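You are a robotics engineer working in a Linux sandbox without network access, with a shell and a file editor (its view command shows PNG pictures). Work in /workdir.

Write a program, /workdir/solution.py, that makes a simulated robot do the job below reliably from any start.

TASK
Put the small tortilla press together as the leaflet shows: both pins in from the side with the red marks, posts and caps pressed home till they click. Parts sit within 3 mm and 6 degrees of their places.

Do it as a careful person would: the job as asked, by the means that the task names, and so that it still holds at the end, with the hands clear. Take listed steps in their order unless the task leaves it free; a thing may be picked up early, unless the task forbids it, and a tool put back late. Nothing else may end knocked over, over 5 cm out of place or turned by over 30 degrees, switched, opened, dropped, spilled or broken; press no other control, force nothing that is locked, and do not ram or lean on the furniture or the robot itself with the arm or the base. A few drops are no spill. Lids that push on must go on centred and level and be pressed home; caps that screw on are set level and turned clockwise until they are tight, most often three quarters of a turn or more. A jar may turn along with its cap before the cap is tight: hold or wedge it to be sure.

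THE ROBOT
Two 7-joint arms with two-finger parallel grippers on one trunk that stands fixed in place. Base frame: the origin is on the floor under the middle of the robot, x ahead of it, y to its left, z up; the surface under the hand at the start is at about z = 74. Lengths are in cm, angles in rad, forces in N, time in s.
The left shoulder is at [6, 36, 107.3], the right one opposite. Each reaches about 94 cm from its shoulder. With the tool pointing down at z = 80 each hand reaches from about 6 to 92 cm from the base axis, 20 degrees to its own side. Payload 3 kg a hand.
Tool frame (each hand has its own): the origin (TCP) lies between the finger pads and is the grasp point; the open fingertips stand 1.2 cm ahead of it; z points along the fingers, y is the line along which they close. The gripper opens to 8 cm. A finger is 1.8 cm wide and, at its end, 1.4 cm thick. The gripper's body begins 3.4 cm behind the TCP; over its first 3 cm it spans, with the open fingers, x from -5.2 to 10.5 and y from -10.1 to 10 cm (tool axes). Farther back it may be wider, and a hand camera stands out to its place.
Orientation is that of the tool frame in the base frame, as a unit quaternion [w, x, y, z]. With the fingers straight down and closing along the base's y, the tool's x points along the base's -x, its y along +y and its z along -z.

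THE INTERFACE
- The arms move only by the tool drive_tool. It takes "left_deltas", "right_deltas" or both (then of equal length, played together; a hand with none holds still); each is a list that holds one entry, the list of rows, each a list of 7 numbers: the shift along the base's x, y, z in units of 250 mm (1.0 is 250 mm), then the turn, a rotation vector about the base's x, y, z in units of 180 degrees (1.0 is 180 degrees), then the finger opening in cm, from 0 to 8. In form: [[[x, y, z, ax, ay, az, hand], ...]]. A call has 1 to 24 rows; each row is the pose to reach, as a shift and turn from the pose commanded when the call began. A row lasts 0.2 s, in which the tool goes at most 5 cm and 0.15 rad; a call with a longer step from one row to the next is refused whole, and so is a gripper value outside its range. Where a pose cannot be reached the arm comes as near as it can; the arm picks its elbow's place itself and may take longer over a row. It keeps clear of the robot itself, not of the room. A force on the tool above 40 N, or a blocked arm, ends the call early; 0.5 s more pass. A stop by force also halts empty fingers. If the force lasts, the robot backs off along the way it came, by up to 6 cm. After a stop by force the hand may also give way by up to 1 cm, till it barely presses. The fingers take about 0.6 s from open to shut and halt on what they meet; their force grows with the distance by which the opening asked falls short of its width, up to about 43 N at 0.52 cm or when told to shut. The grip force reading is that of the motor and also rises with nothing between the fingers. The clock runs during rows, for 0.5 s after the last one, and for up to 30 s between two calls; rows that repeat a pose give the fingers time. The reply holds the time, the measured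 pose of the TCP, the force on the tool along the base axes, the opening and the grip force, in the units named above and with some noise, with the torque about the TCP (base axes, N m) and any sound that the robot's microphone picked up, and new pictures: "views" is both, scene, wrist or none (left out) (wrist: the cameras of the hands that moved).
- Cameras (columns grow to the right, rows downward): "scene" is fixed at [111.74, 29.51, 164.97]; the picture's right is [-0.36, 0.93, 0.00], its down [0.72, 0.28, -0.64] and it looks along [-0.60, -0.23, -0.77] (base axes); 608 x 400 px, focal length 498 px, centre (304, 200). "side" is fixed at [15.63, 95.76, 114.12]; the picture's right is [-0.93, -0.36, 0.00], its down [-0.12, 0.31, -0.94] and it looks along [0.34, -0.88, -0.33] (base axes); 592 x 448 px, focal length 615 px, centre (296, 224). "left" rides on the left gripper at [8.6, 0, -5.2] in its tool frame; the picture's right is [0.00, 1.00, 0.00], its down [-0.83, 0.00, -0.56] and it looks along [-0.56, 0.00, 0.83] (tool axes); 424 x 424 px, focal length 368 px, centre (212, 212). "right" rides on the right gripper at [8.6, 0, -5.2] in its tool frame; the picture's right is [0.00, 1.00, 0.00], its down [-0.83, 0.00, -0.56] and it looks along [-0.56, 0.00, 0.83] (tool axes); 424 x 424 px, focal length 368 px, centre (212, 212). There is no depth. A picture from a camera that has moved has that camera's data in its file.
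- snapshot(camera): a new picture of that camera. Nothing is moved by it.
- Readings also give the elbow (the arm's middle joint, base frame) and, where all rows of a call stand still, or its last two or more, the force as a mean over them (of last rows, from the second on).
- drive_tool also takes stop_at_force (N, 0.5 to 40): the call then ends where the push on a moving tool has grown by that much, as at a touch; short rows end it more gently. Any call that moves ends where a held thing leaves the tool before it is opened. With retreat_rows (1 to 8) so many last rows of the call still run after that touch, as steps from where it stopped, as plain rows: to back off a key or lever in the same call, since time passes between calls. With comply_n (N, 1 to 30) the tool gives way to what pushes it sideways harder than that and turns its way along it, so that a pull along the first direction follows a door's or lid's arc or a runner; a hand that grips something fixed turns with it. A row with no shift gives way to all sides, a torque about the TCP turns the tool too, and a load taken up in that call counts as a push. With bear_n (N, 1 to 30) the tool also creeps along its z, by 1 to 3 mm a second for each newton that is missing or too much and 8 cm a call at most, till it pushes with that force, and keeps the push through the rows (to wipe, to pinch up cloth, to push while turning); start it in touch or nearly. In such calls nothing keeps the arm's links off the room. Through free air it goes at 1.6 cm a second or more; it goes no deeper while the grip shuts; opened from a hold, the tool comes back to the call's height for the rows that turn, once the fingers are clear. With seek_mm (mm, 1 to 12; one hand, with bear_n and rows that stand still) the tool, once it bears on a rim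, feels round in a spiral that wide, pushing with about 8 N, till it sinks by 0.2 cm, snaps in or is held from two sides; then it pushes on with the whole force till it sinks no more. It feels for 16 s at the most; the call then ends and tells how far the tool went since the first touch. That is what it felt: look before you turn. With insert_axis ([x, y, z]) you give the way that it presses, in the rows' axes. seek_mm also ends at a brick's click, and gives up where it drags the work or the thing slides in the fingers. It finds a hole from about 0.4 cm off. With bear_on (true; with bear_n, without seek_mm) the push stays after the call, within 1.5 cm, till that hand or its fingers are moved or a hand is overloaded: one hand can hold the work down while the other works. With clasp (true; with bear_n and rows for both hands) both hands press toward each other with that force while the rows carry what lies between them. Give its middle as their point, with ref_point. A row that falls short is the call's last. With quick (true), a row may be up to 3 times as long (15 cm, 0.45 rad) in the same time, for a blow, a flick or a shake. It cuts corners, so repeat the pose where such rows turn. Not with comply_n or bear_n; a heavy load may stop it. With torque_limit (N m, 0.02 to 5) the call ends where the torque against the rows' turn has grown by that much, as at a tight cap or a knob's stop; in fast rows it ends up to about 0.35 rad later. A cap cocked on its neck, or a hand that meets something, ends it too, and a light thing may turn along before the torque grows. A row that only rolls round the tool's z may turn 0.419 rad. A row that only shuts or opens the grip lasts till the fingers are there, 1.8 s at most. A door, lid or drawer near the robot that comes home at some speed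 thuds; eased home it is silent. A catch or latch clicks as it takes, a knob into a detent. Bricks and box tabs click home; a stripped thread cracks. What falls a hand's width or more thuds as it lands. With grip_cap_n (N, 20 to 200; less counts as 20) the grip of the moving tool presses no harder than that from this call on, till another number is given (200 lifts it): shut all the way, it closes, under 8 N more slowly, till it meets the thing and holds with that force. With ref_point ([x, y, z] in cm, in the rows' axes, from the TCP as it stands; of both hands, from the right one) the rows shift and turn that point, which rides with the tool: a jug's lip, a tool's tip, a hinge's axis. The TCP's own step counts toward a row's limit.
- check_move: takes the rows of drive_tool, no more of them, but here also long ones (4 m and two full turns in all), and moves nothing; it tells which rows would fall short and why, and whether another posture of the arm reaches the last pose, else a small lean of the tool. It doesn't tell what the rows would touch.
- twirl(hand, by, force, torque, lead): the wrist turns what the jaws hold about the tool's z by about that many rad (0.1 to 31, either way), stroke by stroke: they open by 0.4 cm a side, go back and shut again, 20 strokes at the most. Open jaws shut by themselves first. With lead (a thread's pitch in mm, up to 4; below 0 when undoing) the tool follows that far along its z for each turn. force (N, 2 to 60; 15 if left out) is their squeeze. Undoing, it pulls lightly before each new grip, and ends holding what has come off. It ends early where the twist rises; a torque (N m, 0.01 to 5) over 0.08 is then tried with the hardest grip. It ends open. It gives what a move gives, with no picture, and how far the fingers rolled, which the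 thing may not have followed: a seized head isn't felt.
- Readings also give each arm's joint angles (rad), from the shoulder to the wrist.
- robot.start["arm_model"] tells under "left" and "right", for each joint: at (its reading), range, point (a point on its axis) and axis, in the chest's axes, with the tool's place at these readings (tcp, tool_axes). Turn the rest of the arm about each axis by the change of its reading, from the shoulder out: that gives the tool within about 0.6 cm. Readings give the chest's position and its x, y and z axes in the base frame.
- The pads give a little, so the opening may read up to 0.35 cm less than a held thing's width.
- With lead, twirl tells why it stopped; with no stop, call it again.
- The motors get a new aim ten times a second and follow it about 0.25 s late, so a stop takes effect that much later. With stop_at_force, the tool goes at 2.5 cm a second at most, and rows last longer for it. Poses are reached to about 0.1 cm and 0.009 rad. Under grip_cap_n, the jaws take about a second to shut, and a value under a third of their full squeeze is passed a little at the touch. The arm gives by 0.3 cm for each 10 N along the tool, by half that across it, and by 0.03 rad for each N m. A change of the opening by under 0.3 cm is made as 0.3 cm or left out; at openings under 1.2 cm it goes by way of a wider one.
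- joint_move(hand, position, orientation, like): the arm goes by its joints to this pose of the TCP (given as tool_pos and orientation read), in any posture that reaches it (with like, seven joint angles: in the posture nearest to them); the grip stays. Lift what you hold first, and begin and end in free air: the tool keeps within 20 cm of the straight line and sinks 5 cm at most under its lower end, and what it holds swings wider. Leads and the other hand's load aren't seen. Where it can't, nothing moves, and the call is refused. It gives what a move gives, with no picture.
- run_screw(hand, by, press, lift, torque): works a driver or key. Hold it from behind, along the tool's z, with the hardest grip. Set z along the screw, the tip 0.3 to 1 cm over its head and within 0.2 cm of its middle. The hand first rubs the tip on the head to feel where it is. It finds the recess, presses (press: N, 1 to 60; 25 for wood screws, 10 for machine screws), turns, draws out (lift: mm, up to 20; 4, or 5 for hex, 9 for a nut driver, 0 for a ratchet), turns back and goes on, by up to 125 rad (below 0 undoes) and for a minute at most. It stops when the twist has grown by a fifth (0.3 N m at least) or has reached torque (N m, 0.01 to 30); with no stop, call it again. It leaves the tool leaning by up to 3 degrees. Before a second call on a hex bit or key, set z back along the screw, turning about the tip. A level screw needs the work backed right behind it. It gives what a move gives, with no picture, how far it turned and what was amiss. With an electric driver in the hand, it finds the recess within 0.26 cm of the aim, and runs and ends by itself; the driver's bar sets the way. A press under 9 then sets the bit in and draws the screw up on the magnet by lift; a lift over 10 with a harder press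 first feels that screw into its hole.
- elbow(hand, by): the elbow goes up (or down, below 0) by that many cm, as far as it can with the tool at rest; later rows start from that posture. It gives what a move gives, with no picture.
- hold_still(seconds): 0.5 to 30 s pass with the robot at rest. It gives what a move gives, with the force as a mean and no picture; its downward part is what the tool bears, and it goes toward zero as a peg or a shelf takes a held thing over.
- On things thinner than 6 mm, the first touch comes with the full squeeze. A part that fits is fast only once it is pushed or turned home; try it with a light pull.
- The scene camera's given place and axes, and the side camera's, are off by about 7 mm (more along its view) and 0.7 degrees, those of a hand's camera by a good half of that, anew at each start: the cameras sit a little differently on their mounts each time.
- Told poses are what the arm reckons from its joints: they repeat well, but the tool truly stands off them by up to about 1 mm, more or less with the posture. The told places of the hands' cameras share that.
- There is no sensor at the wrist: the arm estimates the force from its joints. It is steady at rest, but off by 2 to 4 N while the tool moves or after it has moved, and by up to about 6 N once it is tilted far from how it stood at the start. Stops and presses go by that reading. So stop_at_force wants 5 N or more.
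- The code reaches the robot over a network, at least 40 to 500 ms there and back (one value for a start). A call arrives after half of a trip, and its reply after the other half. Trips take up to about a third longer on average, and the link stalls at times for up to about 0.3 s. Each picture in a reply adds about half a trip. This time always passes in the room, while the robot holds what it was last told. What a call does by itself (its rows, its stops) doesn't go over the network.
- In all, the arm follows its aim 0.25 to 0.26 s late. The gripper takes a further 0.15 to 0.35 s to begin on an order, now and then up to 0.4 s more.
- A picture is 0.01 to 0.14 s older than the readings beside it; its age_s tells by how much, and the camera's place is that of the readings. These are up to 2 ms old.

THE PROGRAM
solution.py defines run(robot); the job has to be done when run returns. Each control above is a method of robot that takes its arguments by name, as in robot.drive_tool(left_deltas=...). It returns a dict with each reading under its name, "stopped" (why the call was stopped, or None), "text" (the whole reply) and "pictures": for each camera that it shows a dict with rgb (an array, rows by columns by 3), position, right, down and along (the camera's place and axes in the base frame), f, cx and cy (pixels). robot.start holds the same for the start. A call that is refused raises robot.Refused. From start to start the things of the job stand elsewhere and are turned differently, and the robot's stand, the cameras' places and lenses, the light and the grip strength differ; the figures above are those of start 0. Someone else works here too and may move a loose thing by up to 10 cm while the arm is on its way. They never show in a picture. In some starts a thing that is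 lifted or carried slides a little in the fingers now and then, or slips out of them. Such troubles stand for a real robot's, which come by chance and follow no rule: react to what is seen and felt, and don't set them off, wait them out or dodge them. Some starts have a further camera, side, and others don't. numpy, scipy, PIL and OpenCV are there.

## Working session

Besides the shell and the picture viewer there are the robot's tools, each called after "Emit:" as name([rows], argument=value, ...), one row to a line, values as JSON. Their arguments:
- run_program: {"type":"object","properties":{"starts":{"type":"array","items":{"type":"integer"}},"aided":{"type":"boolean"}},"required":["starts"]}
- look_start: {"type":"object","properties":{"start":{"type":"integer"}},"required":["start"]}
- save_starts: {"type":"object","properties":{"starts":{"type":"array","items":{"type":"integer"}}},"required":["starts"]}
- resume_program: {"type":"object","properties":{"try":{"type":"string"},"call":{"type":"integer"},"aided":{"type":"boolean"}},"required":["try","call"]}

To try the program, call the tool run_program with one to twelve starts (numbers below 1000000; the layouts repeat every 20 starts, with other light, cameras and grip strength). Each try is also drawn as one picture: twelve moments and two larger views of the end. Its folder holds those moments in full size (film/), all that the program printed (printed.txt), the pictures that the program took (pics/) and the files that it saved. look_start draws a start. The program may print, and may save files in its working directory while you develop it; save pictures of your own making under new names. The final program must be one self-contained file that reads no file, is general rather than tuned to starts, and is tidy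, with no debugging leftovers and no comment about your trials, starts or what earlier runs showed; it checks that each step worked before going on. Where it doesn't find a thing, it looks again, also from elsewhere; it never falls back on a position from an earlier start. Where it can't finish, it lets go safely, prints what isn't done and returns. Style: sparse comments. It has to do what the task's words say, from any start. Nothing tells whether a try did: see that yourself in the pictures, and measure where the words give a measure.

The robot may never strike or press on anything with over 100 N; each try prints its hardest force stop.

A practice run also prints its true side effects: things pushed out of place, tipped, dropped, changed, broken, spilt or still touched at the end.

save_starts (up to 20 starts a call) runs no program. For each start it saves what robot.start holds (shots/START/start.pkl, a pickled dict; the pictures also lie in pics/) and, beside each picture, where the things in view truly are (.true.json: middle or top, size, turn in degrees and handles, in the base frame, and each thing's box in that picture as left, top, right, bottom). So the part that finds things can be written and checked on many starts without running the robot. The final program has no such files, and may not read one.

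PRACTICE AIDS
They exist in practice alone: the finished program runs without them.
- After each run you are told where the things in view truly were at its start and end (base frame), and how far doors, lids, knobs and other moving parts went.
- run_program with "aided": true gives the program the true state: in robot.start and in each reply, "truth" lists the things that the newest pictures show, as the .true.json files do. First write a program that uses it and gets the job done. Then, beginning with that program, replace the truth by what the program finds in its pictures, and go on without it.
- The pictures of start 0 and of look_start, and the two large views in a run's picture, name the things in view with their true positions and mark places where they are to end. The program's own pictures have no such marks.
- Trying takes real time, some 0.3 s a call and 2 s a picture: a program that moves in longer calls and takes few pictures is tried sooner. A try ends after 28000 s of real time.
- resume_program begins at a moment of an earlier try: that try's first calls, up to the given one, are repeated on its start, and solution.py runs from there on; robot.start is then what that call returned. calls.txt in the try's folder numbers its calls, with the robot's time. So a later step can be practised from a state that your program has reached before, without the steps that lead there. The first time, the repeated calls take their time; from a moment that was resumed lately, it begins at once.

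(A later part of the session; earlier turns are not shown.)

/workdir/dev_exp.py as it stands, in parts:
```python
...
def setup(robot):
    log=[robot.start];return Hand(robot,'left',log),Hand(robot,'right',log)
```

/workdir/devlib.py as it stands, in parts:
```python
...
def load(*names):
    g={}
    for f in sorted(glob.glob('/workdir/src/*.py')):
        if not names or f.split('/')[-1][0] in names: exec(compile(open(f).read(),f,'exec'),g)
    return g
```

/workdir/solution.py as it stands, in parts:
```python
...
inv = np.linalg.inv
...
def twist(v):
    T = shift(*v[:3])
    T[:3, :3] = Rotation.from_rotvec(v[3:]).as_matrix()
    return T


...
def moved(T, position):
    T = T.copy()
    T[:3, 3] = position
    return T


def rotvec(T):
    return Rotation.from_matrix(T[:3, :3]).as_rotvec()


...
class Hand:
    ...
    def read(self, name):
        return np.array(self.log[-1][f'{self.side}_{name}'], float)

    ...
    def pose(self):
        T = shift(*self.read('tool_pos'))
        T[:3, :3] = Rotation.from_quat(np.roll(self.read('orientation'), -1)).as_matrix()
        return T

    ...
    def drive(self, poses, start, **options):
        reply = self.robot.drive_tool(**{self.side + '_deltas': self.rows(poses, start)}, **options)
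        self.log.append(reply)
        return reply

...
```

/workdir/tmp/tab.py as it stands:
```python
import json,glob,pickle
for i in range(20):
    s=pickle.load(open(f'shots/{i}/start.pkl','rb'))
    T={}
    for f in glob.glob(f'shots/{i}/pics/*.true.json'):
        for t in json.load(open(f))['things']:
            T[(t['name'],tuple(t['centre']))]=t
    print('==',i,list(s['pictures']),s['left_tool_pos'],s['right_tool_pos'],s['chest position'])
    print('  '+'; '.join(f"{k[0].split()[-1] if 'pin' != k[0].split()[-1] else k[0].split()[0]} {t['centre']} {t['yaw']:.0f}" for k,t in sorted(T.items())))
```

```bash
cd /workdir && cat dev_exp.py exp4.py devlib.py tmp/t1.py show.py; python3 tmp/tab.py
```

```text
import pickle
np.set_printoptions(precision=2,suppress=True,linewidth=200)
def truepose(t):
    T=shift(*t['centre'])@turn('z',t['yaw']);n=t['name']
    return {'press base':T@shift(0,.8,-2.5),'press lid':T@shift(0,-1.53,-1.72),'press post':T@shift(0,0,-4.03),'press lever':T@shift(0,-11.8,0),
      'long hinge pin':T@turn('z',-90)@shift(-5.65),'short lever pin':T@turn('z',-90)@shift(-3.65),'pin cap':T@turn('z',-90)}.get(n)
FLAT=spread(2,2,.3,.05,.05,10)
def tell(h,msg):
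    r=h.log[-1];extra=[l for l in r['text'].split('\n') if not l.startswith(('left_','right_','chest','time','left j','right j'))]
    print(f"[{len(h.log)-1}] {msg}: {h.side} at {h.pose[:3,3]} F {h.read('ft_force')} w {h.opening} gf {h.read('finger_force')} stop={r['stopped']} {[e[:260] for e in extra if not e.startswith(('truth','stopped'))]}")
def shot(h,*goals,**k):
    if goals: h.move(*goals,picture=True,**k)
    else: h.stay(1,views='wrist')
    return View(h,h.log[-1])
def up(T,z): return moved(T,[T[0,3],T[1,3],z])
def park(h): h.move(up(h.pose,max(h.pose[2,3],97)),shift(42,52*h.sign,103)@DOWN)
def setup(robot):
    log=[robot.start];return Hand(robot,'left',log),Hand(robot,'right',log)
def run(robot):
    L,R=setup(robot)
    tr=robot.start['truth'];get=lambda n:sorted([truepose(t) for t in tr if t['name']==n],key=lambda T:T[1,3])
    B=get('press base')[0];Bs={}
    for h,o in((R,L),(L,R)):
        park(o);vs=[]
        for yaw,lean,g in((0,-25,4),(45,-5,2),(90,0,6),(-45,-5,4)):
            h.asked=g;vs.append(shot(h,aimed(B[:3,3]+[0,0,2.5],-yaw*h.sign,lean,28)))
        Bs[h.side],q=calibrate(h,vs,B);print(h.side,q,Bs[h.side][:3,3])
    pickle.dump((L.mount,R.mount,Bs),open('cal.pkl','wb'))
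    # fingertip touch on the base
    L.asked=3.0;T=Bs['left']@shift(0,0,2.78)@turn('z',90)@DOWN
    L.move(T@shift(z=-3));tell(L,'above disc');L.slide([0,0,-3],stop_at_force=6);tell(L,'touch');print('tip',(inv(T)@L.pose)[:3,3])
    L.stay(3);tell(L,'rest')
    for k in range(3): L.slide([0,0,0.1]);L.stay(3);tell(L,'up')
    L.slide([0,0,15],4)
    for h,o,P,sx in((L,R,get('press post')[1],-1),(R,L,get('press post')[0],1)):
        park(o);h.asked=4.5
        G=shift(z=POST_HEIGHT-0.7)@turn('z',90)@DOWN
        v=shot(h,up(P@G,96),shift(z=7)@P@G);P,q=fit(POST,P,[v],spread(1,1,.05,.05,.05,10));print('post',q,P[:3,3])
        h.move(P@G,step=1.5);tell(h,'at post');h.grip(0);tell(h,'grip');H=inv(h.pose)@P
        h.slide([0,0,12],3);goal=B@shift(sx*SOCKET_X,SOCKET_Y,SOCKET_FLOOR)
        hover=shift(z=2.2)@goal@inv(H);v=shot(h,up(hover,96),hover)
        H2,q=fit(POST,H,[v],spread(.3,.1,.3,.5,3,.5),carriers=[v.tool],pivot=np.eye(4));print('held',q,H[:3,3],H2[:3,3],np.degrees(rotvec(H2@inv(H))))
        v.blockers.append((None,POST.cores,v.tool@H2));B,q=fit(BASE,B,[v],FLAT);print('base',q,B[:3,3])
        goal=B@shift(sx*SOCKET_X,SOCKET_Y,SOCKET_FLOOR);hover=shift(z=2.0)@goal@inv(H2)
        for k in range(3): h.move(hover);print('  off',(h.pose-hover)[:3,3],np.degrees(rotvec(h.pose@inv(hover))))
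        h.slide([0,0,-2.5],0.3,stop_at_force=8);tell(h,'down');print('post at',(inv(B)@h.pose@H2)[:3,3])
        for f in(12,20,30):
            h.stay(8,bear_n=f);tell(h,f'bear {f}');print('post at',(inv(B)@h.pose@H2)[:3,3])
        h.stay(3);tell(h,'after');h.grip(2.5);tell(h,'open');h.slide([0,0,10],2)
        v=shot(h);T,q=fit(POST,goal,[v],spread(.5,.5,.5,2,2,2));B,_=fit(BASE,B,[v],FLAT);print('seated',q,(inv(B)@T)[:3,3],np.degrees(rotvec(inv(B)@T)))
    park(R)
    h=L;h.asked=5.5;D=get('press lid')[0];G=shift(0,0.57,3.2)@turn('z',-90)@DOWN
    v=shot(h,aimed(B[:3,3]+[0,0,2.5],-170,0,22));B,q=fit(BASE,B,[v],FLAT)
    v=shot(h,up(D@G,97),shift(z=14)@D@G);D,q=fit(LID,D,[v],FLAT);print('lid',q,D[:3,3])
    h.move(D@G,step=1.5);h.grip(0);tell(h,'grip');H=inv(h.pose)@D;h.slide([0,0,14],3)
    goal=B@shift(0,-0.1,2.8);hover=shift(z=3)@goal@inv(H);v=shot(h,up(hover,92),hover,step=3);tell(h,'hover')
    H2,q=fit(LID,H,[v],spread(.3,.1,.3,.5,3,.5),carriers=[v.tool],pivot=np.eye(4));print('held',q,H[:3,3],H2[:3,3],np.degrees(rotvec(H2@inv(H))))
    w=shot(R,aimed(place(B,[0,3,4]),80,10,32));tell(R,'watch');w.blockers+=[(0,HAND_BOXES+finger_boxes(3),h.pose)]
    D2,q=fit(LID,h.pose@H2,[w],spread(.5,.5,.5,2,2,2));w.blockers.append((None,LID.cores,D2));B2,q2=fit(BASE,B,[w],FLAT)
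    print('watch',q,q2,(inv(B2)@D2)[:3,3],np.degrees(rotvec(inv(B2)@D2)),'own',(inv(B)@h.pose@H2)[:3,3])
    h.move(shift(z=2.7)@B2@shift(0,-0.1,2.8)@inv(D2)@h.pose);h.slide([0,0,-3.2],0.4,stop_at_force=7);tell(h,'lid down')
    h.grip(4.5);h.slide([0,0,12],3);park(h)
    w=shot(R,aimed(place(B,[0,3,4]),80,-10,26));D2,q=fit(LID,goal,[w],spread(.5,.5,.5,2,2,2));w.blockers.append((None,LID.cores,D2));B2,q2=fit(BASE,B,[w],FLAT)
    print('lid placed',q,q2,(inv(B2)@D2)[:3,3],np.degrees(rotvec(inv(B2)@D2)))
import pickle,glob,sys
def load(*names):
    g={}
    for f in sorted(glob.glob('/workdir/src/*.py')):
        if not names or f.split('/')[-1][0] in names: exec(compile(open(f).read(),f,'exec'),g)
    return g
import sys,time; sys.path.insert(0,'/workdir')
from devlib import *
globals().update(load('a','b'))
np.set_printoptions(precision=2,suppress=True,linewidth=200)
class H:
    def __init__(s,side): s.side=side; s.mount=CAMERA
def truepose(t):
    T=shift(*t['centre'])@turn('z',t['yaw']);n=t['name']
    return {'press base':T@shift(0,.8,-2.5),'press lid':T@shift(0,-1.53,-1.72),'press post':T@shift(0,0,-4.03),'press lever':T@shift(0,-11.8,0),
      'long hinge pin':T@turn('z',-90)@shift(-5.65),'short lever pin':T@turn('z',-90)@shift(-3.65),'pin cap':T@turn('z',-90)}.get(n)
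SH={'press base':(BASE,0),'press lid':(LID,0),'press post':(POST,0),'press lever':(LEVER,1.5),'long hinge pin':(LONG_PIN,1.0),'short lever pin':(SHORT_PIN,1.0),'pin cap':(CAP,1.2)}
def data(s):
    D=pickle.load(open(f'runs/004_start{s}/exp3.pkl','rb'));hs={k:H(k) for k in('left','right')}
    V={n:View(hs[p['side']],{**p['read'],'pictures':{p['side']:p}}) for n,p in D['pics'].items()}
    return D,hs,V
if __name__=='__main__':
  for s in map(int,sys.argv[1:]):
    D,hs,V=data(s);ov=[V[f'o{i}'] for i in range(4)]
    t0=time.time();c=Plan(ov[1:3],(5,-45),(95,65)).search(BASE,shift(z=BOARD_Z),3);tb=truepose([t for t in D['truth'] if t['name']=='press base'][0])
    print(s,'base',[(round(q,2),round(gap(T,tb),2),round(angle(T,tb))) for T,q in c],'%.1fs'%(time.time()-t0))
    for side,h in hs.items():
        B,q=calibrate(h,[V[f'{side}{i}'] for i in(1,2,3,6)],c[0][0]);d=inv(CAMERA)@h.mount
        print('  ',side,'%.2f'%q,d[:3,3],rotvec(d)*1000,B[:3,3]-tb[:3,3])
    P=Plan(ov,(5,-70),(95,85))
    for n,(sh,z) in SH.items():
        if sh is BASE: continue
        t0=time.time();o=[];tr=[truepose(t) for t in D['truth'] if t['name']==n]
        for T,q in P.search(sh,shift(z=BOARD_Z+z),6):
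            T,e=fit(sh,T,ov,spread(2,2,.4 if sh is LEVER else .1,*([3,3] if sh is LEVER else [.1,.1]),10));col=colour_match(sh,T,ov)
            o.append((round(e*col,2),round(q,2),round(e,2),round(float(min(gap(T,t) for t in tr)),2),round(min(angle(T,t) for t in tr))))
        print('  ',n[-9:],sorted(o)[::-1][:5 if sh in(POST,CAP) else 3],'%.1fs'%(time.time()-t0))
import sys,pickle,cv2,numpy as np
def sheet(pics,names,out,scale=1.0,cols=3,flip=True):
    ims=[]
    for n in names:
        im=pics[n]['rgb'][:,:,::-1]
        if flip: im=im[::-1,::-1]
        im=cv2.resize(im,None,fx=scale,fy=scale,interpolation=cv2.INTER_CUBIC).copy()
        cv2.putText(im,str(n),(5,15),0,0.5,(0,255,255),1)
        ims.append(im)
    while len(ims)%cols: ims.append(np.zeros_like(ims[0]))
    cv2.imwrite(out,np.vstack([np.hstack(ims[i:i+cols]) for i in range(0,len(ims),cols)]))
== 0 ['scene', 'right', 'left', 'side'] [49.84, 21.11, 102.53] [53.26, -22.39, 101.2] [0.01, 0.01, 107.3]
  board [56.3, 3.9, 75.1] -91; long [57.9, -22.3, 76.2] 179; cap [51.7, 23.0, 76.4] -1; cap [58.7, 22.9, 76.4] -1; base [56.8, 6.2, 77.7] -88; lever [64.7, -28.3, 76.8] 171; lid [59.5, 43.2, 76.9] 111; post [45.1, -9.9, 79.2] -91; post [45.5, 18.1, 79.2] -91; short [50.9, -23.9, 76.2] 179; leaflet [87.0, 6.0, 87.3] -92
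== 1 ['scene', 'right', 'left', 'side'] [50.85, 23.6, 104.24] [66.49, -14.88, 108.8] [0.02, 0.0, 107.31]
  board [47.8, 14.7, 75.1] -89; long [50.4, -11.4, 76.2] -179; cap [42.4, 33.6, 76.4] 1; cap [49.4, 33.7, 76.4] 1; base [47.0, 14.7, 77.7] -89; lever [59.6, -18.3, 76.7] -163; lid [51.1, 51.8, 76.9] -3; post [36.4, 28.4, 79.2] -89; post [37.2, 0.4, 79.2] -89; short [43.5, -13.3, 76.2] -179; leaflet [77.3, 16.5, 87.3] -89
== 2 ['scene', 'right', 'left', 'side'] [64.26, 23.43, 103.0] [58.28, -33.14, 108.0] [-0.0, 0.0, 107.29]
  board [56.0, 6.3, 75.1] -90; long [58.0, -19.8, 76.2] -180; cap [51.1, 25.3, 76.4] 0; cap [58.1, 25.3, 76.4] 0; base [59.0, 6.3, 77.7] 99; lever [67.0, -20.2, 76.9] 180; lid [61.0, 45.0, 76.9] -138; post [45.0, -7.7, 79.2] -90; post [45.0, 20.3, 79.2] -90; short [51.0, -21.5, 76.2] -180; leaflet [86.6, 19.2, 87.3] -90
== 3 ['scene', 'right', 'left', 'side'] [58.52, 29.61, 110.42] [61.93, -26.65, 101.72] [0.01, 0.01, 107.3]
  board [52.1, 10.2, 75.1] -89; long [54.6, -15.9, 76.2] -179; cap [46.8, 29.1, 76.4] 1; cap [53.7, 29.3, 76.4] 1; base [49.0, 8.9, 77.7] 92; lever [63.6, -15.9, 76.9] -14; lid [45.1, 42.3, 76.9] -77; post [40.8, 24.0, 79.2] -89; post [41.4, -4.0, 79.2] -89; short [47.7, -17.7, 76.2] -179; leaflet [81.6, 15.5, 87.3] -92
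== 4 ['scene', 'right', 'left', 'side'] [56.6, 12.51, 100.52] [53.29, -23.21, 101.0] [0.01, 0.01, 107.31]
  board [57.8, 3.4, 75.1] -91; long [59.4, -22.8, 76.2] 179; cap [53.1, 22.4, 76.4] -1; cap [60.1, 22.3, 76.4] -1; base [57.0, 3.4, 77.7] -91; lever [71.1, -22.1, 76.8] 172; lid [61.7, 38.5, 76.9] 131; post [46.6, -10.5, 79.2] -91; post [47.0, 17.5, 79.2] -91; short [52.3, -24.4, 76.2] 179; leaflet [86.1, 8.9, 87.3] -90
== 5 ['scene', 'right', 'left', 'side'] [40.55, 6.42, 105.41] [50.61, -37.8, 102.9] [-0.01, -0.01, 107.3]
  board [47.6, 2.6, 75.1] -89; long [49.9, -23.5, 76.2] -179; cap [42.5, 21.6, 76.4] 1; cap [49.5, 21.7, 76.4] 1; base [46.8, 2.6, 77.7] -89; lever [35.7, -28.3, 76.3] 177; lid [52.5, 36.8, 76.9] 135; post [36.5, 16.5, 79.2] -89; post [36.8, -11.5, 79.2] -89; short [42.9, -25.3, 76.2] -179; leaflet [77.0, -0.6, 87.3] -88
== 6 ['scene', 'right', 'left', 'side'] [52.5, 27.13, 102.12] [51.03, -10.79, 109.75] [0.02, -0.0, 107.29]
  board [47.4, 13.8, 75.1] -92; long [48.6, -12.4, 76.2] 178; cap [43.0, 32.9, 76.4] -2; cap [50.0, 32.7, 76.4] -2; base [46.6, 13.8, 77.7] -92; lever [57.6, -13.0, 76.9] 178; lid [55.3, 50.9, 76.9] 74; post [36.0, 0.1, 79.2] -92; post [36.8, 28.1, 79.2] -92; short [41.5, -13.9, 76.2] 178; leaflet [77.9, 10.1, 87.3] -90
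== 7 ['scene', 'right', 'left', 'side'] [47.12, 37.97, 100.03] [48.28, -5.12, 100.57] [0.02, 0.0, 107.31]
  board [42.9, 20.4, 75.1] -89; long [45.4, -5.7, 76.2] -179; cap [37.6, 39.2, 76.4] 1; cap [44.6, 39.4, 76.4] 1; base [42.6, 17.1, 77.7] 94; lever [37.6, -19.1, 76.3] 100; lid [52.4, 55.2, 76.9] 124; post [31.6, 34.1, 79.2] -89; post [32.2, 6.1, 79.2] -89; short [38.5, -7.6, 76.2] -179; leaflet [72.9, 15.9, 87.3] -90
== 8 ['scene', 'right', 'left', 'side'] [42.09, 30.01, 105.11] [64.51, -12.81, 101.11] [-0.0, -0.0, 107.29]
  board [56.4, 15.0, 75.1] -91; long [58.1, -11.2, 76.2] 180; cap [51.7, 34.0, 76.4] -1; cap [58.7, 34.0, 76.4] -1; base [55.6, 15.0, 77.7] -91; lever [67.2, -11.6, 76.9] 179; lid [65.0, 45.7, 76.9] -5; post [45.3, 1.1, 79.2] -91; post [45.5, 29.1, 79.2] -91; short [51.1, -12.8, 76.2] 180; leaflet [85.8, 4.8, 87.3] -91
== 9 ['scene', 'right', 'left', 'side'] [47.77, 31.12, 103.52] [63.31, -19.04, 102.02] [0.0, -0.01, 107.32]
  board [56.4, 12.3, 75.1] -90; long [58.4, -13.8, 76.2] -180; cap [51.4, 31.3, 76.4] 0; cap [58.4, 31.3, 76.4] 0; base [55.6, 12.3, 77.7] -90; lever [70.6, -2.2, 76.6] 6; lid [56.5, 45.6, 76.9] -89; post [45.3, 26.3, 79.2] -90; post [45.4, -1.7, 79.2] -90; short [51.4, -15.5, 76.2] -180; leaflet [86.5, 9.2, 87.3] -91
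== 10 ['scene', 'right', 'left', 'side'] [45.81, 32.32, 110.61] [47.93, -7.42, 102.67] [-0.01, -0.01, 107.3]
  board [55.9, 14.6, 75.1] -90; long [57.8, -11.6, 76.2] 180; cap [51.0, 33.6, 76.4] 0; cap [58.0, 33.6, 76.4] 0; base [48.4, 16.0, 77.7] -101; lever [67.8, 0.8, 76.7] -19; lid [63.9, 51.9, 76.9] 158; post [44.8, 0.6, 79.2] -90; post [44.9, 28.6, 79.2] -90; short [50.8, -13.3, 76.2] 180
== 11 ['scene', 'right', 'left', 'side'] [57.84, 17.18, 105.22] [57.4, -34.84, 101.34] [0.01, 0.0, 107.3]
  board [42.4, 1.9, 75.1] -92; long [43.6, -24.3, 76.2] 178; cap [38.1, 21.1, 76.4] -2; cap [45.1, 20.8, 76.4] -2; base [37.1, 0.6, 77.7] 85; lever [54.3, -19.1, 76.9] 1; lid [47.0, 40.2, 76.9] 106; post [31.0, -11.7, 79.2] -92; post [31.9, 16.3, 79.2] -92; short [36.5, -25.8, 76.2] 178; leaflet [72.6, 0.6, 87.3] -89
== 12 ['scene', 'right', 'left', 'side'] [56.47, 29.56, 107.57] [60.88, -13.15, 106.59] [-0.0, -0.0, 107.3]
  board [43.4, 13.0, 75.1] -90; long [45.3, -13.1, 76.2] 180; cap [38.6, 32.0, 76.4] 0; cap [45.6, 32.0, 76.4] 0; base [42.6, 13.0, 77.7] -90; lever [57.7, -8.9, 76.6] -177; lid [54.2, 50.5, 76.9] -112; post [32.4, -0.9, 79.2] -90; post [32.5, 27.1, 79.2] -90; short [38.3, -14.8, 76.2] 180; leaflet [72.5, 15.2, 87.3] -89
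== 13 ['scene', 'right', 'left', 'side'] [59.46, 15.53, 109.21] [46.7, -35.01, 107.44] [-0.02, 0.0, 107.29]
  board [42.5, 1.2, 75.1] -89; long [44.8, -25.0, 76.2] -179; cap [37.3, 20.1, 76.4] 1; cap [44.3, 20.2, 76.4] 1; base [41.7, 1.1, 77.7] -89; lever [53.9, -25.2, 76.9] -179; lid [39.4, 37.6, 76.9] 178; post [31.3, 15.0, 79.2] -89; post [31.7, -13.0, 79.2] -89; short [37.9, -26.8, 76.2] -179; leaflet [72.6, -1.3, 87.3] -89
== 14 ['scene', 'right', 'left', 'side'] [65.77, 23.65, 103.52] [58.72, -31.02, 104.42] [-0.03, 0.0, 107.31]
  board [47.5, 7.2, 75.1] -92; long [48.7, -19.0, 76.2] 178; cap [43.1, 26.3, 76.4] -2; cap [50.1, 26.1, 76.4] -2; base [46.7, 7.2, 77.7] -92; lever [54.1, -21.3, 76.3] -179; lid [62.1, 39.8, 76.9] -79; post [36.1, -6.5, 79.2] -92; post [36.9, 21.5, 79.2] -92; short [41.7, -20.5, 76.2] 178; leaflet [77.2, 6.2, 87.3] -90
== 15 ['scene', 'right', 'left', 'side'] [46.77, 23.9, 106.65] [50.35, -15.97, 104.45] [0.0, 0.0, 107.3]
  board [53.6, 10.4, 75.1] -90; long [55.5, -15.8, 76.2] 180; cap [48.7, 29.4, 76.4] 0; cap [55.7, 29.4, 76.4] 0; base [45.4, 9.7, 77.7] -95; lever [64.6, -16.1, 76.9] 180; lid [61.6, 49.4, 76.9] -180; post [42.6, -3.6, 79.2] -90; post [42.6, 24.4, 79.2] -90; short [48.5, -17.5, 76.2] -180; leaflet [82.1, 9.2, 87.3] -88
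== 16 ['scene', 'right', 'left', 'side'] [62.66, 29.64, 110.68] [50.25, -25.81, 100.34] [0.0, 0.0, 107.31]
  board [47.3, 7.4, 75.1] -90; long [49.4, -18.7, 76.2] -180; cap [42.2, 26.4, 76.4] 0; cap [49.2, 26.4, 76.4] 0; base [46.5, 7.4, 77.7] -90; lever [57.8, -19.8, 76.9] 8; lid [46.0, 47.0, 76.9] 12; post [36.2, 21.3, 79.2] -90; post [36.3, -6.7, 79.2] -90; short [42.4, -20.5, 76.2] -180; leaflet [76.5, 20.6, 87.3] -87
== 17 ['scene', 'right', 'left', 'side'] [57.51, 33.76, 109.53] [62.42, -26.92, 109.98] [0.01, 0.01, 107.3]
  board [42.6, 12.2, 75.1] -90; long [44.5, -14.0, 76.2] 180; cap [37.7, 31.2, 76.4] 0; cap [44.7, 31.2, 76.4] 0; base [41.8, 12.2, 77.7] -90; lever [54.2, -17.9, 76.9] 160; lid [46.1, 51.5, 76.9] -38; post [31.6, -1.8, 79.2] -90; post [31.6, 26.2, 79.2] -90; short [37.5, -15.7, 76.2] 180; leaflet [71.5, 14.5, 87.3] -90
== 18 ['scene', 'right', 'left', 'side'] [59.34, 18.15, 100.29] [58.68, -32.19, 106.8] [-0.0, -0.0, 107.3]
  board [47.8, 4.0, 75.1] -89; long [50.3, -22.1, 76.2] -179; cap [42.4, 22.9, 76.4] 1; cap [49.4, 23.1, 76.4] 1; base [47.0, 4.0, 77.7] -89; lever [60.4, -19.6, 76.9] -173; lid [52.0, 41.9, 76.9] -13; post [36.5, 17.8, 79.2] -89; post [37.1, -10.2, 79.2] -89; short [43.4, -23.9, 76.2] -179; leaflet [77.5, 15.1, 87.3] -90
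== 19 ['scene', 'right', 'left', 'side'] [52.9, 24.18, 104.09] [55.04, -16.43, 106.48] [0.01, -0.02, 107.28]
  board [42.0, 10.7, 75.1] -92; long [43.1, -15.5, 76.2] 178; cap [37.8, 29.8, 76.4] -2; cap [44.8, 29.6, 76.4] -2; base [45.6, 15.3, 77.7] -88; lever [46.7, -23.3, 76.3] 178; lid [43.3, 44.7, 76.9] 14; post [30.6, -2.9, 79.2] -92; post [31.5, 25.0, 79.2] -92; short [36.0, -17.0, 76.2] 178; leaflet [71.8, 15.7, 87.3] -89
```

```bash
cd /workdir && ls runs/005_start0 runs/005_start0/pics runs/005_start0/film start0 start0/pics; tail -30 runs/005_start0/printed.txt | cut -c1-260; tail -5 runs/005_start0/calls.txt | cut -c1-250
```

```text
runs/005_start0:
cal.pkl
calls.txt
film
film.png
pics
printed.txt
solution.py

runs/005_start0/film:
00_0s.png
01_14s.png
02_25s.png
03_37s.png
04_48s.png
05_62s.png
06_83s.png
07_93s.png
08_108s.png
09_121s.png
10_138s.png
11_148s.png

runs/005_start0/pics:
000_left.json
000_left.png
000_right.json
000_right.png
000_scene.json
000_scene.png
000_side.json
000_side.png
002_right.json
002_right.png
003_right.json
003_right.png
005_right.json
005_right.png
006_right.json
006_right.png
010_left.json
010_left.png
011_left.json
011_left.png
013_left.json
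013_left.png
014_left.json
014_left.png
029_left.json
029_left.png
034_left.json
034_left.png
048_left.json
048_left.png
051_right.json
051_right.png
056_right.json
056_right.png
070_right.json
070_right.png
074_left.json
074_left.png
077_left.json
077_left.png
084_left.json
084_left.png
085_right.json
085_right.png
093_right.json
093_right.png

start0:
pics

start0/pics:
000_left.json
000_left.png
000_right.json
000_right.png
000_scene.json
000_scene.png
000_side.json
000_side.png
[34] after: left at [47.83  7.97 83.64] F [-9.   7.6 29.3] w 1.68 gf 43.1 stop=None ['stops so far: 1, the hardest at 40 N']
[35] open: left at [47.76  8.02 83.64] F [ 0.1  1.6 -0.5] w 2.49 gf 0.0 stop=None ['stops so far: 1, the hardest at 40 N']
seated 0.5858015452748654 [ -2.15 -10.14   1.33] [-1.32  0.44  0.  ]
post 0.822752715777403 [45.13 -9.95 75.24]
[40] at post: right at [45.17 -9.88 82.54] F [0.3 1.8 1.1] w 4.49 gf 0.0 stop=None ['stops so far: 1, the hardest at 40 N']
[41] grip: right at [45.15 -9.89 82.51] F [-0.5  0.   0.5] w 1.71 gf 43.3 stop=None ['stops so far: 1, the hardest at 40 N']
held 0.7874972440332967 [ 0.02 -0.01  7.27] [-0.01  0.04  7.08] [-0.08 -1.88  0.04]
base 0.42107499421110484 [57.64  6.19 75.31]
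  off [-0.03  0.03  0.09] [ 0.11 -0.03 -0.21]
  off [-0.03  0.01 -0.08] [-0.34  0.31  0.25]
  off [0.06 0.04 0.02] [ 0.01 -0.25  0.13]
[47] down: right at [48.16  3.8  83.74] F [-0.7  0.7  2.4] w 1.71 gf 43.2 stop=stopped in row 9 (right hand): the force on the tool changed by as much as was asked; the commanded pose now lies on the row's line, as far along as the tool got ['stops so far: 1, 
post at [ 2.11 -9.76  1.36]
[48] bear 12: right at [48.17  3.81 83.7 ] F [-3.3 -0.4 11.9] w 1.71 gf 42.7 stop=None ['stops so far: 1, the hardest at 40 N']
post at [ 2.09 -9.77  1.32]
[49] bear 20: right at [48.03  3.83 83.62] F [-7.  -2.9 21.5] w 1.71 gf 43.3 stop=None ['heard: snap', 'stops so far: 1, the hardest at 40 N']
post at [ 2.06 -9.82  1.24]
[50] bear 30: right at [48.04  3.84 83.62] F [-7.2 -3.5 27.3] w 1.71 gf 43.0 stop=None ['stops so far: 1, the hardest at 40 N']
post at [ 2.04 -9.81  1.24]
[51] after: right at [48.04  3.84 83.61] F [-7.8 -4.2 28.1] w 1.71 gf 43.2 stop=None ['stops so far: 1, the hardest at 40 N']
[52] open: right at [47.98  3.81 83.61] F [-0.8  0.6  0.6] w 2.49 gf 0.0 stop=None ['stops so far: 1, the hardest at 40 N']
seated 0.7403262300194021 [  2.11 -10.1    1.35] [-0.92  0.07  0.02]
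lid 0.8476053289638629 [60.97 43.79 75.17]
[61] grip: left at [60.43 43.55 78.42] F [-0.9  2.   1.3] w 2.99 gf 42.8 stop=None ['stops so far: 2, the hardest at 40 N']
[64] hover: left at [58.12  6.1  84.29] F [ 0.4  1.5 -3.6] w 2.99 gf 42.8 stop=None ['stops so far: 2, the hardest at 40 N']
held 0.5981093607657509 [-0.58  0.04  3.25] [-0.59  0.01  3.19] [ 0.01  0.14 -0.2 ]
[65] watch: right at [58.41 -6.45 98.68] F [0.3 0.3 0.2] w 2.49 gf 0.1 stop=None ['stops so far: 2, the hardest at 40 N']
watch 0.8200528153353687 0.27973587481931056 [ 0.02 -0.1   5.83] [ 0.25  0.31 -0.28] own [ 0.07 -0.13  5.83]
[67] lid down: left at [58.15  6.18 81.27] F [-0.3  1.  -2.3] w 2.99 gf 43.3 stop=stopped in row 9 (left hand): the force on the tool changed by as much as was asked; the commanded pose now lies on the row's line, as far along as the tool got ['stops so far: 2
lid placed 0.7708250115972155 0.371718079265742 [-0.12  0.06  2.4 ] [ 0.26 -0.46  0.51]
67 140.8 s drive_tool
68 142.2 s drive_tool
69 144.0 s drive_tool
70 145.7 s drive_tool
71 148.0 s drive_tool
```

View /workdir/start0/pics/000_scene.png

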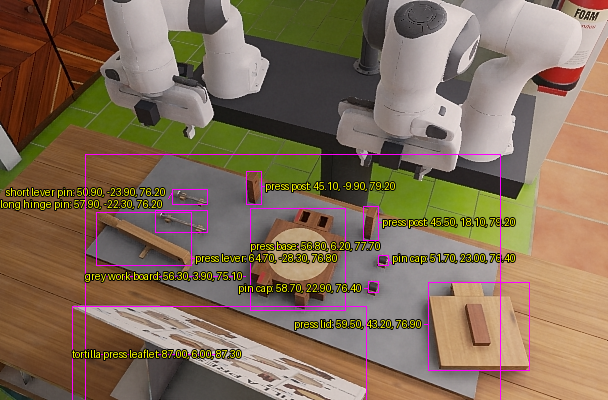

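View /workdir/start0/pics/000_side.png

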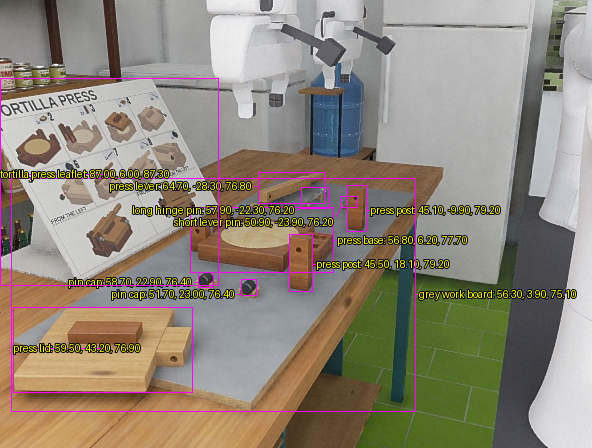

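View /workdir/tmp/leaf.png

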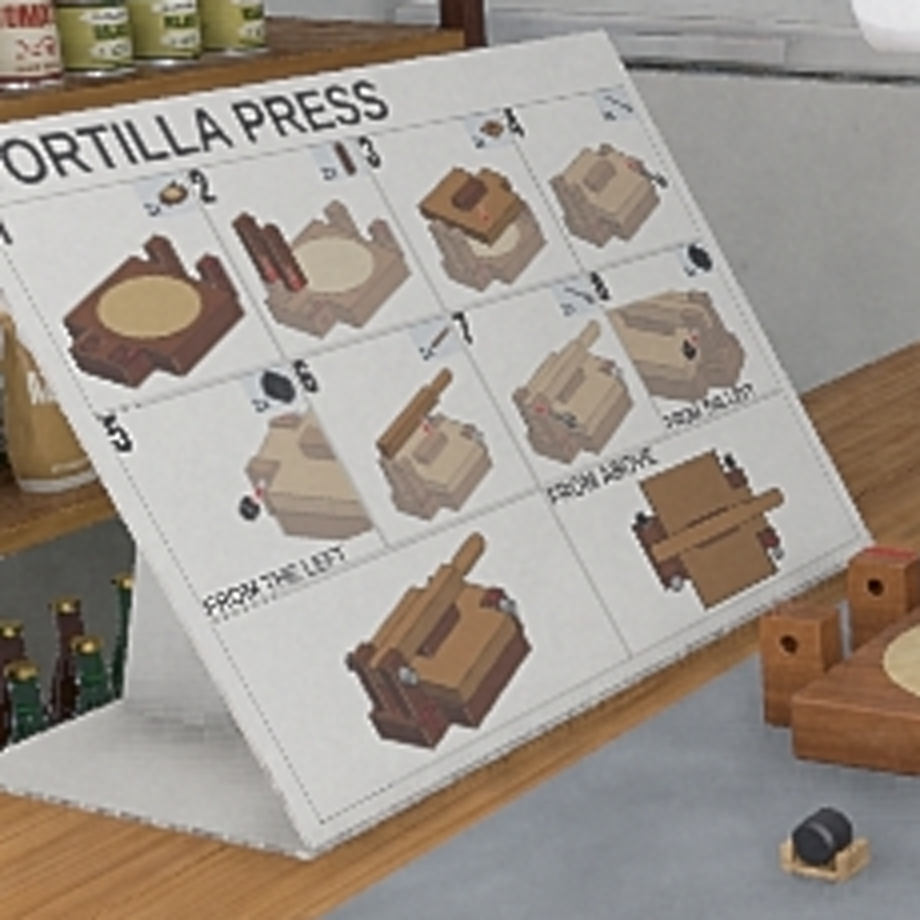

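View /workdir/runs/005_start0/pics/093_right.png

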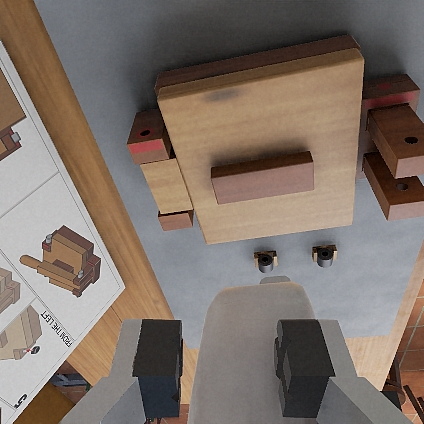

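```bash
cd /workdir && python3 -c "
import pickle,numpy as np
D=pickle.load(open('runs/002_start0/exp1.pkl','rb'))
print(type(D), list(D.keys()))
P=D['pics'] if 'pics' in D else D
for k,p in P.items(): print(k,np.round(p['position'],1),np.round(p['along'],2))
"; ls runs/003_start0
```

```text
<class 'dict'> ['leaf', 'leaf0', 'leaf1', 'leaf2', 'leaf3', 'leaf4', 'leaf5', 'leaf6', 'leaf7', 'base_top', 'base_top_a', 'base_top_b', 'base_a', 'base_b', 'base_c', 'base_d', 'post_a', 'cap_a', 'post_b', 'cap_b', 'cap_c', 'lid_a', 'lid_b', 'lid_top', 'lid_c', 'pin_top', 'pin_a', 'lever_top', 'lever_a', 'lever_b', 'lever_c', 'pin_b', 'base_e', 'base_f']
leaf [ 46.4   6.1 110.9] [ 0.86 -0.01 -0.51]
leaf0 [ 66.7  17.2 104.2] [ 0.86 -0.01 -0.51]
leaf1 [ 66.7   6.1 104.2] [ 0.86 -0.   -0.51]
leaf2 [ 66.7  -4.9 104.2] [ 0.86 -0.   -0.51]
leaf3 [62.9 -4.9 97.1] [ 0.86 -0.   -0.51]
leaf4 [62.8  6.2 97.1] [ 0.86 -0.   -0.51]
leaf5 [62.8 17.1 97.2] [ 0.86 -0.   -0.51]
leaf6 [61.4 15.2 95.8] [ 0.76 -0.   -0.65]
leaf7 [61.4 -2.9 95.8] [ 0.76 -0.   -0.65]
base_top [ 56.8   6.3 109.8] [ 0. -0. -1.]
base_top_a [49.   6.1 99.9] [ 0.01 -0.   -1.  ]
base_top_b [63.7  6.2 99.9] [ 0.01 -0.   -1.  ]
base_a [35.3  6.1 96. ] [ 0.56 -0.   -0.83]
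base_b [51.4  6.2 96. ] [ 0.56 -0.   -0.83]
base_c [45.6 18.4 96. ] [ 0.1  -0.55 -0.83]
base_d [61.6 18.4 96. ] [ 0.1  -0.56 -0.83]
post_a [41.6 33.4 95.6] [ 0.12 -0.69 -0.72]
cap_a [51.4 37.  90.6] [ 0.12 -0.69 -0.72]
post_b [28.9 18.3 95.6] [ 0.7   0.   -0.71]
cap_b [43.7 23.2 91.1] [ 0.56  0.   -0.83]
cap_c [55.4 11.4 88.4] [ 0.12  0.69 -0.72]
lid_a [ 55.5  27.9 100. ] [ 0.1   0.55 -0.83]
lid_b [ 42.5  43.4 100. ] [ 0.57 -0.   -0.82]
lid_top [ 58.1  43.4 104.9] [ 0.01 -0.   -1.  ]
lid_c [45.6 55.6 92.6] [ 0.24 -0.65 -0.72]
pin_top [ 54.4 -22.9  97.9] [ 0. -0. -1.]
pin_a [ 42.1 -23.   94.1] [ 0.56 -0.   -0.83]
lever_top [ 64.6 -28.3 106.9] [ 0.01  0.   -1.  ]
lever_a [ 47.8 -28.2 101.7] [ 0.56  0.   -0.83]
lever_b [ 55.9 -17.9  91.8] [ 0.56 -0.   -0.83]
lever_c [ 52.8 -36.   91.9] [ 0.56 -0.   -0.83]
pin_b [53.1 -8.8 93.4] [ 0.09 -0.56 -0.83]
base_e [62.9 -6.3 96.1] [ 0.09  0.56 -0.83]
base_f [46.8 -6.2 96. ] [ 0.1   0.56 -0.82]
calls.txt
exp2.pkl
film
film.png
pics
printed.txt
solution.py
```

```bash
cd /workdir && python3 -c "
import pickle,numpy as np,cv2
P=pickle.load(open('runs/002_start0/exp1.pkl','rb'))
def proj(p,X):
    d=np.array(X)-p['position'];return np.array([d@p['right'],d@p['down']])/(d@p['along'])*p['f']+[p['cx'],p['cy']]
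ims=[]
for n,X,r in (('cap_a',(51.7,23,76.2),45),('cap_b',(51.7,23,76.2),45),('cap_c',(58.7,23,76.2),45),('pin_a',(51,-25,76.2),90),('pin_b',(51,-24,76.2),90),('pin_top',(54.4,-23,76.2),130)):
    p=P[n];u,v=proj(p,X)
    ims.append(cv2.resize(cv2.getRectSubPix(p['rgb'],(2*r,2*r),(u,v)),(400,400),interpolation=cv2.INTER_CUBIC)[::-1,::-1,::-1])
cv2.imwrite('tmp/a.png',np.vstack([np.hstack(ims[:3]),np.hstack(ims[3:])]))
"
```

```text
(no output)
```

View /workdir/tmp/a.png

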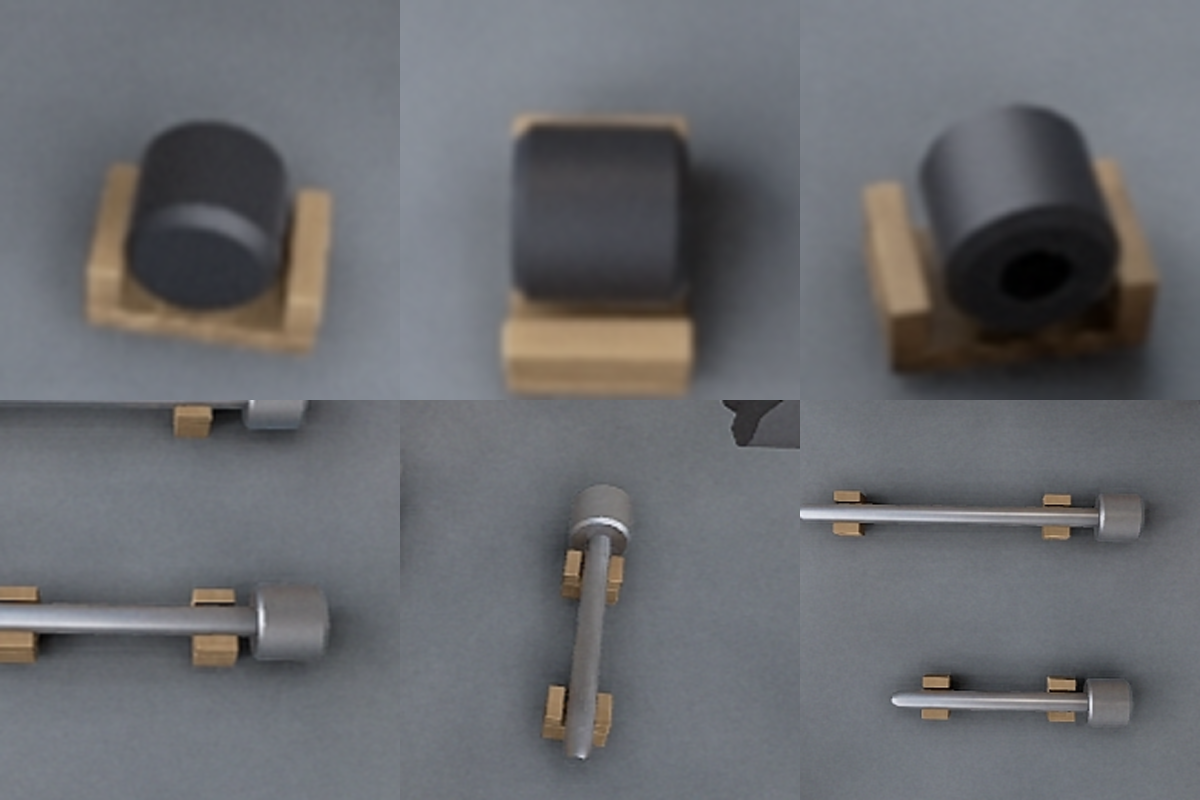

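```bash
cd /workdir && cat > mk.sh <<'EOF'
#!/bin/bash
# usage: mk.sh exp.py [cal.pkl]
cat src/*.py dev_exp.py > solution.py
if [ -n "$2" ]; then python3 -c "
import pickle,base64;print('CAL=pickle.loads(__import__(\"base64\").b64decode(%r))'%base64.b64encode(open('$2','rb').read()))" >> solution.py; fi
cat $1 >> solution.py
EOF
chmod +x mk.sh
cat > exp5.py <<'EOF'
def run(robot):
    L,R=setup(robot);L.mount,R.mount,Bs=CAL
    print([k for k in robot.start.keys()])
    h=R;C=h.pose;rng=np.random.default_rng(0)
    def go(d,n=3,hold=0,r=(0,0,0),**k):
        nonlocal C
        G=moved(twist(np.r_[0,0,0,np.radians(r)])@C,C[:3,3]+d)
        ps=[moved(twist(np.r_[0,0,0,np.radians(r)*(i+1)/n])@C,C[:3,3]+np.array(d)*(i+1)/n) for i in range(n)]+[G]*hold
        h.drive(ps,C,**k);C=G
        print(np.array(d),n,hold,np.array(r),'e',(h.pose-C)[:3,3],np.degrees(rotvec(h.pose@inv(C))),'F',h.read('ft_force'))
    for i in range(3): go([0,0,0])
    for d in ([.1,0,0],[.1,0,0],[-.1,0,0],[-.1,0,0],[0,.1,0],[0,.1,0],[0,0,.1],[0,0,.1],[0,0,-.1],[0,0,-.1]): go(d)
    for d in ([0,2,0],[0,2,0],[0,-2,0],[0,-2,0],[0,0,2],[0,0,-2],[2,0,0],[-2,0,0]): go(d,4);go([0,0,0],3)
    for d in ([0,2,0],[0,-2,0],[0,2,0],[0,-2,0]): go(d,12,4)
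    for r in ([.3,0,0],[.3,0,0],[-.3,0,0],[0,.3,0],[0,.3,0],[0,0,.3],[0,0,.3]): go([0,0,0],r=r)
    print(h.log[-1]['text'])
EOF
./mk.sh exp5.py runs/005_start0/cal.pkl
```

```text
(no output)
```

Emit:
resume_program(try="runs/005_start0", call=71, aided=true)

```text
start 0: the program ran to its end; ended at 206 s after 40 calls; force stops 3, the hardest at 51 N; side effects: none; picture: runs/006_start0/film.png
truly, at the start (base frame, cm): press base middle [56.8, 6.2, 77.7], turned -88.0 degrees; press lid middle [59.5, 43.2, 76.9], turned 111.0 degrees; press lever middle [64.7, -28.3, 76.8], turned 171.0 degrees; long hinge pin middle [57.9, -22.3, 76.2], turned 179.0 degrees; short lever pin middle [50.9, -23.9, 76.2], turned 179.0 degrees; press post middle [45.5, 18.1, 79.2], turned -91.0 degrees; press post middle [45.1, -9.9, 79.2], turned -91.0 degrees; pin cap middle [58.7, 22.9, 76.4], turned -1.0 degrees; pin cap middle [51.7, 23.0, 76.4], turned -1.0 degrees; grey work board middle [56.3, 3.9, 75.1], turned -91.0 degrees; tortilla press leaflet middle [87.0, 6.0, 87.3], turned -92.0 degrees
truly, at the end (base frame, cm): press base middle [56.9, 6.2, 77.7], turned -88.0 degrees; press lid middle [59.1, 6.2, 79.7], turned -88.0 degrees; press lever middle [64.7, -28.3, 76.8], turned 171.0 degrees; long hinge pin middle [57.9, -22.3, 76.2], turned 179.0 degrees; short lever pin middle [50.9, -23.9, 76.2], turned 179.0 degrees; press post middle [47.8, 8.0, 80.3], turned -89.0 degrees; press post middle [47.9, 3.8, 80.3], turned -88.0 degrees; pin cap middle [58.7, 22.9, 76.4], turned -1.0 degrees; pin cap middle [51.7, 23.0, 76.4], turned -1.0 degrees; grey work board middle [56.3, 3.9, 75.1], turned -91.0 degrees; tortilla press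 leaflet middle [87.0, 6.0, 87.3], turned -92.0 degrees
 0] e [-0.56 -2.89 -0.22] [-2.42  0.35  0.32] F [-4.2 -0.8 17.4]
[0 0 2] 4 0 [0 0 0] e [-0.58 -3.05 -0.96] [-3.77  0.73  0.09] F [-1.8 -0.6  5.1]
[0 0 0] 3 0 [0 0 0] e [-0.58 -3.06 -0.97] [-3.93  0.75  0.09] F [-1.3 -0.3  3.9]
[ 0  0 -2] 4 0 [0 0 0] e [-0.45 -3.   -0.27] [-2.33  0.44  0.17] F [-2.5 -2.2 19.7]
[0 0 0] 3 0 [0 0 0] e [-0.46 -3.   -0.28] [-2.24  0.51  0.17] F [-2.4 -2.2 19.6]
[2 0 0] 4 0 [0 0 0] e [-0.5  -3.26 -0.95] [-3.11  0.84  0.11] F [-0.4 -4.6  5. ]
[0 0 0] 3 0 [0 0 0] e [-0.52 -3.27 -0.95] [-3.43  0.88 -0.05] F [-0.3 -5.   4.5]
[-2  0  0] 4 0 [0 0 0] e [-0.25 -3.47 -0.96] [-3.29  1.35 -0.91] F [ 8.  -7.   2.4]
[0 0 0] 3 0 [0 0 0] e [-0.25 -3.47 -0.95] [-3.37  1.43 -0.91] F [ 8.  -7.2  2.6]
[0 2 0] 12 4 [0 0 0] e [ 0.08 -4.11 -0.95] [-1.8   1.55 -1.04] F [  7.4 -24.5   6.5]
[ 0 -2  0] 12 4 [0 0 0] e [-0.27 -3.47 -1.  ] [-3.29  1.34 -0.84] F [ 8.7 -7.1  2.3]
[0 2 0] 12 4 [0 0 0] e [-0.01 -4.17 -0.97] [-1.8   1.55 -1.04] F [  8.5 -23.6   5.1]
[ 0 -2  0] 12 4 [0 0 0] e [-0.29 -3.49 -0.97] [-3.29  1.35 -0.91] F [ 6.3 -7.9  1.7]
[0 0 0] 3 0 [0.3 0.  0. ] e [-0.34 -3.42 -1.04] [-3.13  1.12 -0.59] F [ 5.5 -7.3  0.3]
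[0 0 0] 3 0 [0.3 0.  0. ] e [-0.34 -3.43 -1.04] [-3.34  1.18 -0.42] F [ 5.6 -7.5  0.5]
[0 0 0] 3 0 [-0.3  0.   0. ] e [-0.34 -3.43 -1.04] [-3.04  1.18 -0.43] F [ 5.7 -7.5  0.4]
[0 0 0] 3 0 [0.  0.3 0. ] e [-0.34 -3.45 -1.02] [-3.25  1.31 -0.55] F [ 5.4 -6.3  2.8]
[0 0 0] 3 0 [0.  0.3 0. ] e [-0.34 -3.46 -1.02] [-3.25  1.01 -0.54] F [ 5.4 -6.4  2.8]
[0 0 0] 3 0 [0.  0.  0.3] e [-0.3  -3.41 -1.02] [-3.26  0.98 -0.52] F [ 6.5 -7.4  2.7]
[0 0 0] 3 0 [0.  0.  0.3] e [-0.35 -3.41 -1.02] [-3.34  1.03 -0.49] F [ 5.8 -7.6  2.7]
time: 205.6
left_tool_pos: [57.84, 7.18, 93.9]
left_orientation: [-0.027, 0.999, 0.02, -0.009]
left_ft_force: [-5.1, 9.3, -2.0]
left_ft_torque: [-0.85, -0.56, -0.4]
left_grip_width: 4.47
left_finger_force: 0.0
left_joint angles: [0.019, 0.358, 0.525, 1.995, -0.274, 0.897, -2.403]
left_elbow: [23.71, 31.52, 134.4]
right_tool_pos: [59.58, -7.27, 99.52]
right_orientation: [0.039, -0.641, 0.765, 0.039]
right_ft_force: [5.8, -7.6, 2.7]
right_ft_torque: [0.35, 0.19, -0.35]
right_grip_width: 2.49
right_finger_force: 0.1
right_joint angles: [-0.286, 0.321, 0.805, 1.988, -0.18, 0.873, -0.798]
right_elbow: [22.42, -34.59, 135.5]
right joints allow a turn about the tool's z of: [0.873, -1.222]
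chest position: [0.01, 0.01, 107.3]
chest axes: [[1.0, 0.0, 0.0], [0.0, 1.0, 0.0], [0.0, 0.0, 1.0]]
stops so far: 3, the hardest at 51 N
```

```bash
cd /workdir && head -16 runs/006_start0/printed.txt | cut -c1-250; sed -n 60,75p runs/005_start0/calls.txt; ls runs/006_start0/film
```

```text
['stopped', 'text', 'time', 'left_tool_pos', 'left_orientation', 'left_ft_force', 'left_ft_torque', 'left_grip_width', 'left_finger_force', 'left_joint angles', 'left_elbow', 'right_tool_pos', 'right_orientation', 'right_ft_force', 'right_ft_torque',
[0 0 0] 3 0 [0 0 0] e [ 0.01 -0.03  0.01] [ 0.34  0.14 -0.07] F [ -5.  -26.3  24.5]
[0 0 0] 3 0 [0 0 0] e [ 0.01 -0.03  0.01] [ 0.34  0.14 -0.07] F [ -5.1 -26.3  24.7]
[0 0 0] 3 0 [0 0 0] e [ 0.01 -0.03  0.01] [ 0.34  0.14 -0.07] F [ -5.1 -26.4  24.6]
[0.1 0.  0. ] 3 0 [0 0 0] e [-0.02 -0.01 -0.01] [ 0.33 -0.04  0.08] F [ -6.3 -26.5  23.8]
[0.1 0.  0. ] 3 0 [0 0 0] e [-0.05  0.01  0.01] [ 0.33 -0.04  0.08] F [ -5.5 -27.2  24.6]
[-0.1  0.   0. ] 3 0 [0 0 0] e [-0.06 -0.03  0.03] [ 0.33 -0.04  0.08] F [ -3.7 -26.4  24.6]
[-0.1  0.   0. ] 3 0 [0 0 0] e [ 0.05 -0.03  0.03] [ 0.33 -0.04  0.08] F [ -3.5 -26.3  24.6]
[0.  0.1 0. ] 3 0 [0 0 0] e [ 0.02 -0.07  0.02] [ 0.42  0.05 -0.08] F [ -3.5 -27.4  25.3]
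[0.  0.1 0. ] 3 0 [0 0 0] e [ 0.04 -0.1   0.05] [0.42 0.04 0.08] F [ -3.9 -28.5  24.5]
[0.  0.  0.1] 3 0 [0 0 0] e [ 0.03 -0.08 -0.04] [ 0.16 -0.01  0.  ] F [ -4.3 -29.   25.1]
[0.  0.  0.1] 3 0 [0 0 0] e [ 0.01 -0.03 -0.05] [ 0.16 -0.01  0.  ] F [ -4.1 -28.4  24.2]
[ 0.   0.  -0.1] 3 0 [0 0 0] e [ 0.04 -0.06  0.05] [0.09 0.07 0.01] F [ -4.3 -28.1  24.3]
[ 0.   0.  -0.1] 3 0 [0 0 0] e [ 0.05 -0.01  0.04] [0.25 0.06 0.01] F [ -3.5 -29.   25.2]
[0 2 0] 4 0 [0 0 0] e [ 0.05 -2.01  0.04] [0.25 0.06 0.01] F [ -3.5 -29.   25.3]
[0 0 0] 3 0 [0 0 0] e [ 0.05 -2.01  0.04] [0.25 0.06 0.01] F [ -3.6 -29.   25.3]
60 123.5 s drive_tool
61 125.1 s drive_tool
62 126.7 s drive_tool
63 131.3 s drive_tool
64 133.9 s drive_tool
65 137.5 s drive_tool
66 138.3 s drive_tool
67 140.8 s drive_tool
68 142.2 s drive_tool
69 144.0 s drive_tool
70 145.7 s drive_tool
71 148.0 s drive_tool
00_0s.png
01_19s.png
02_32s.png
03_48s.png
04_68s.png
05_83s.png
06_99s.png
07_114s.png
08_138s.png
09_162s.png
10_181s.png
11_206s.png
```

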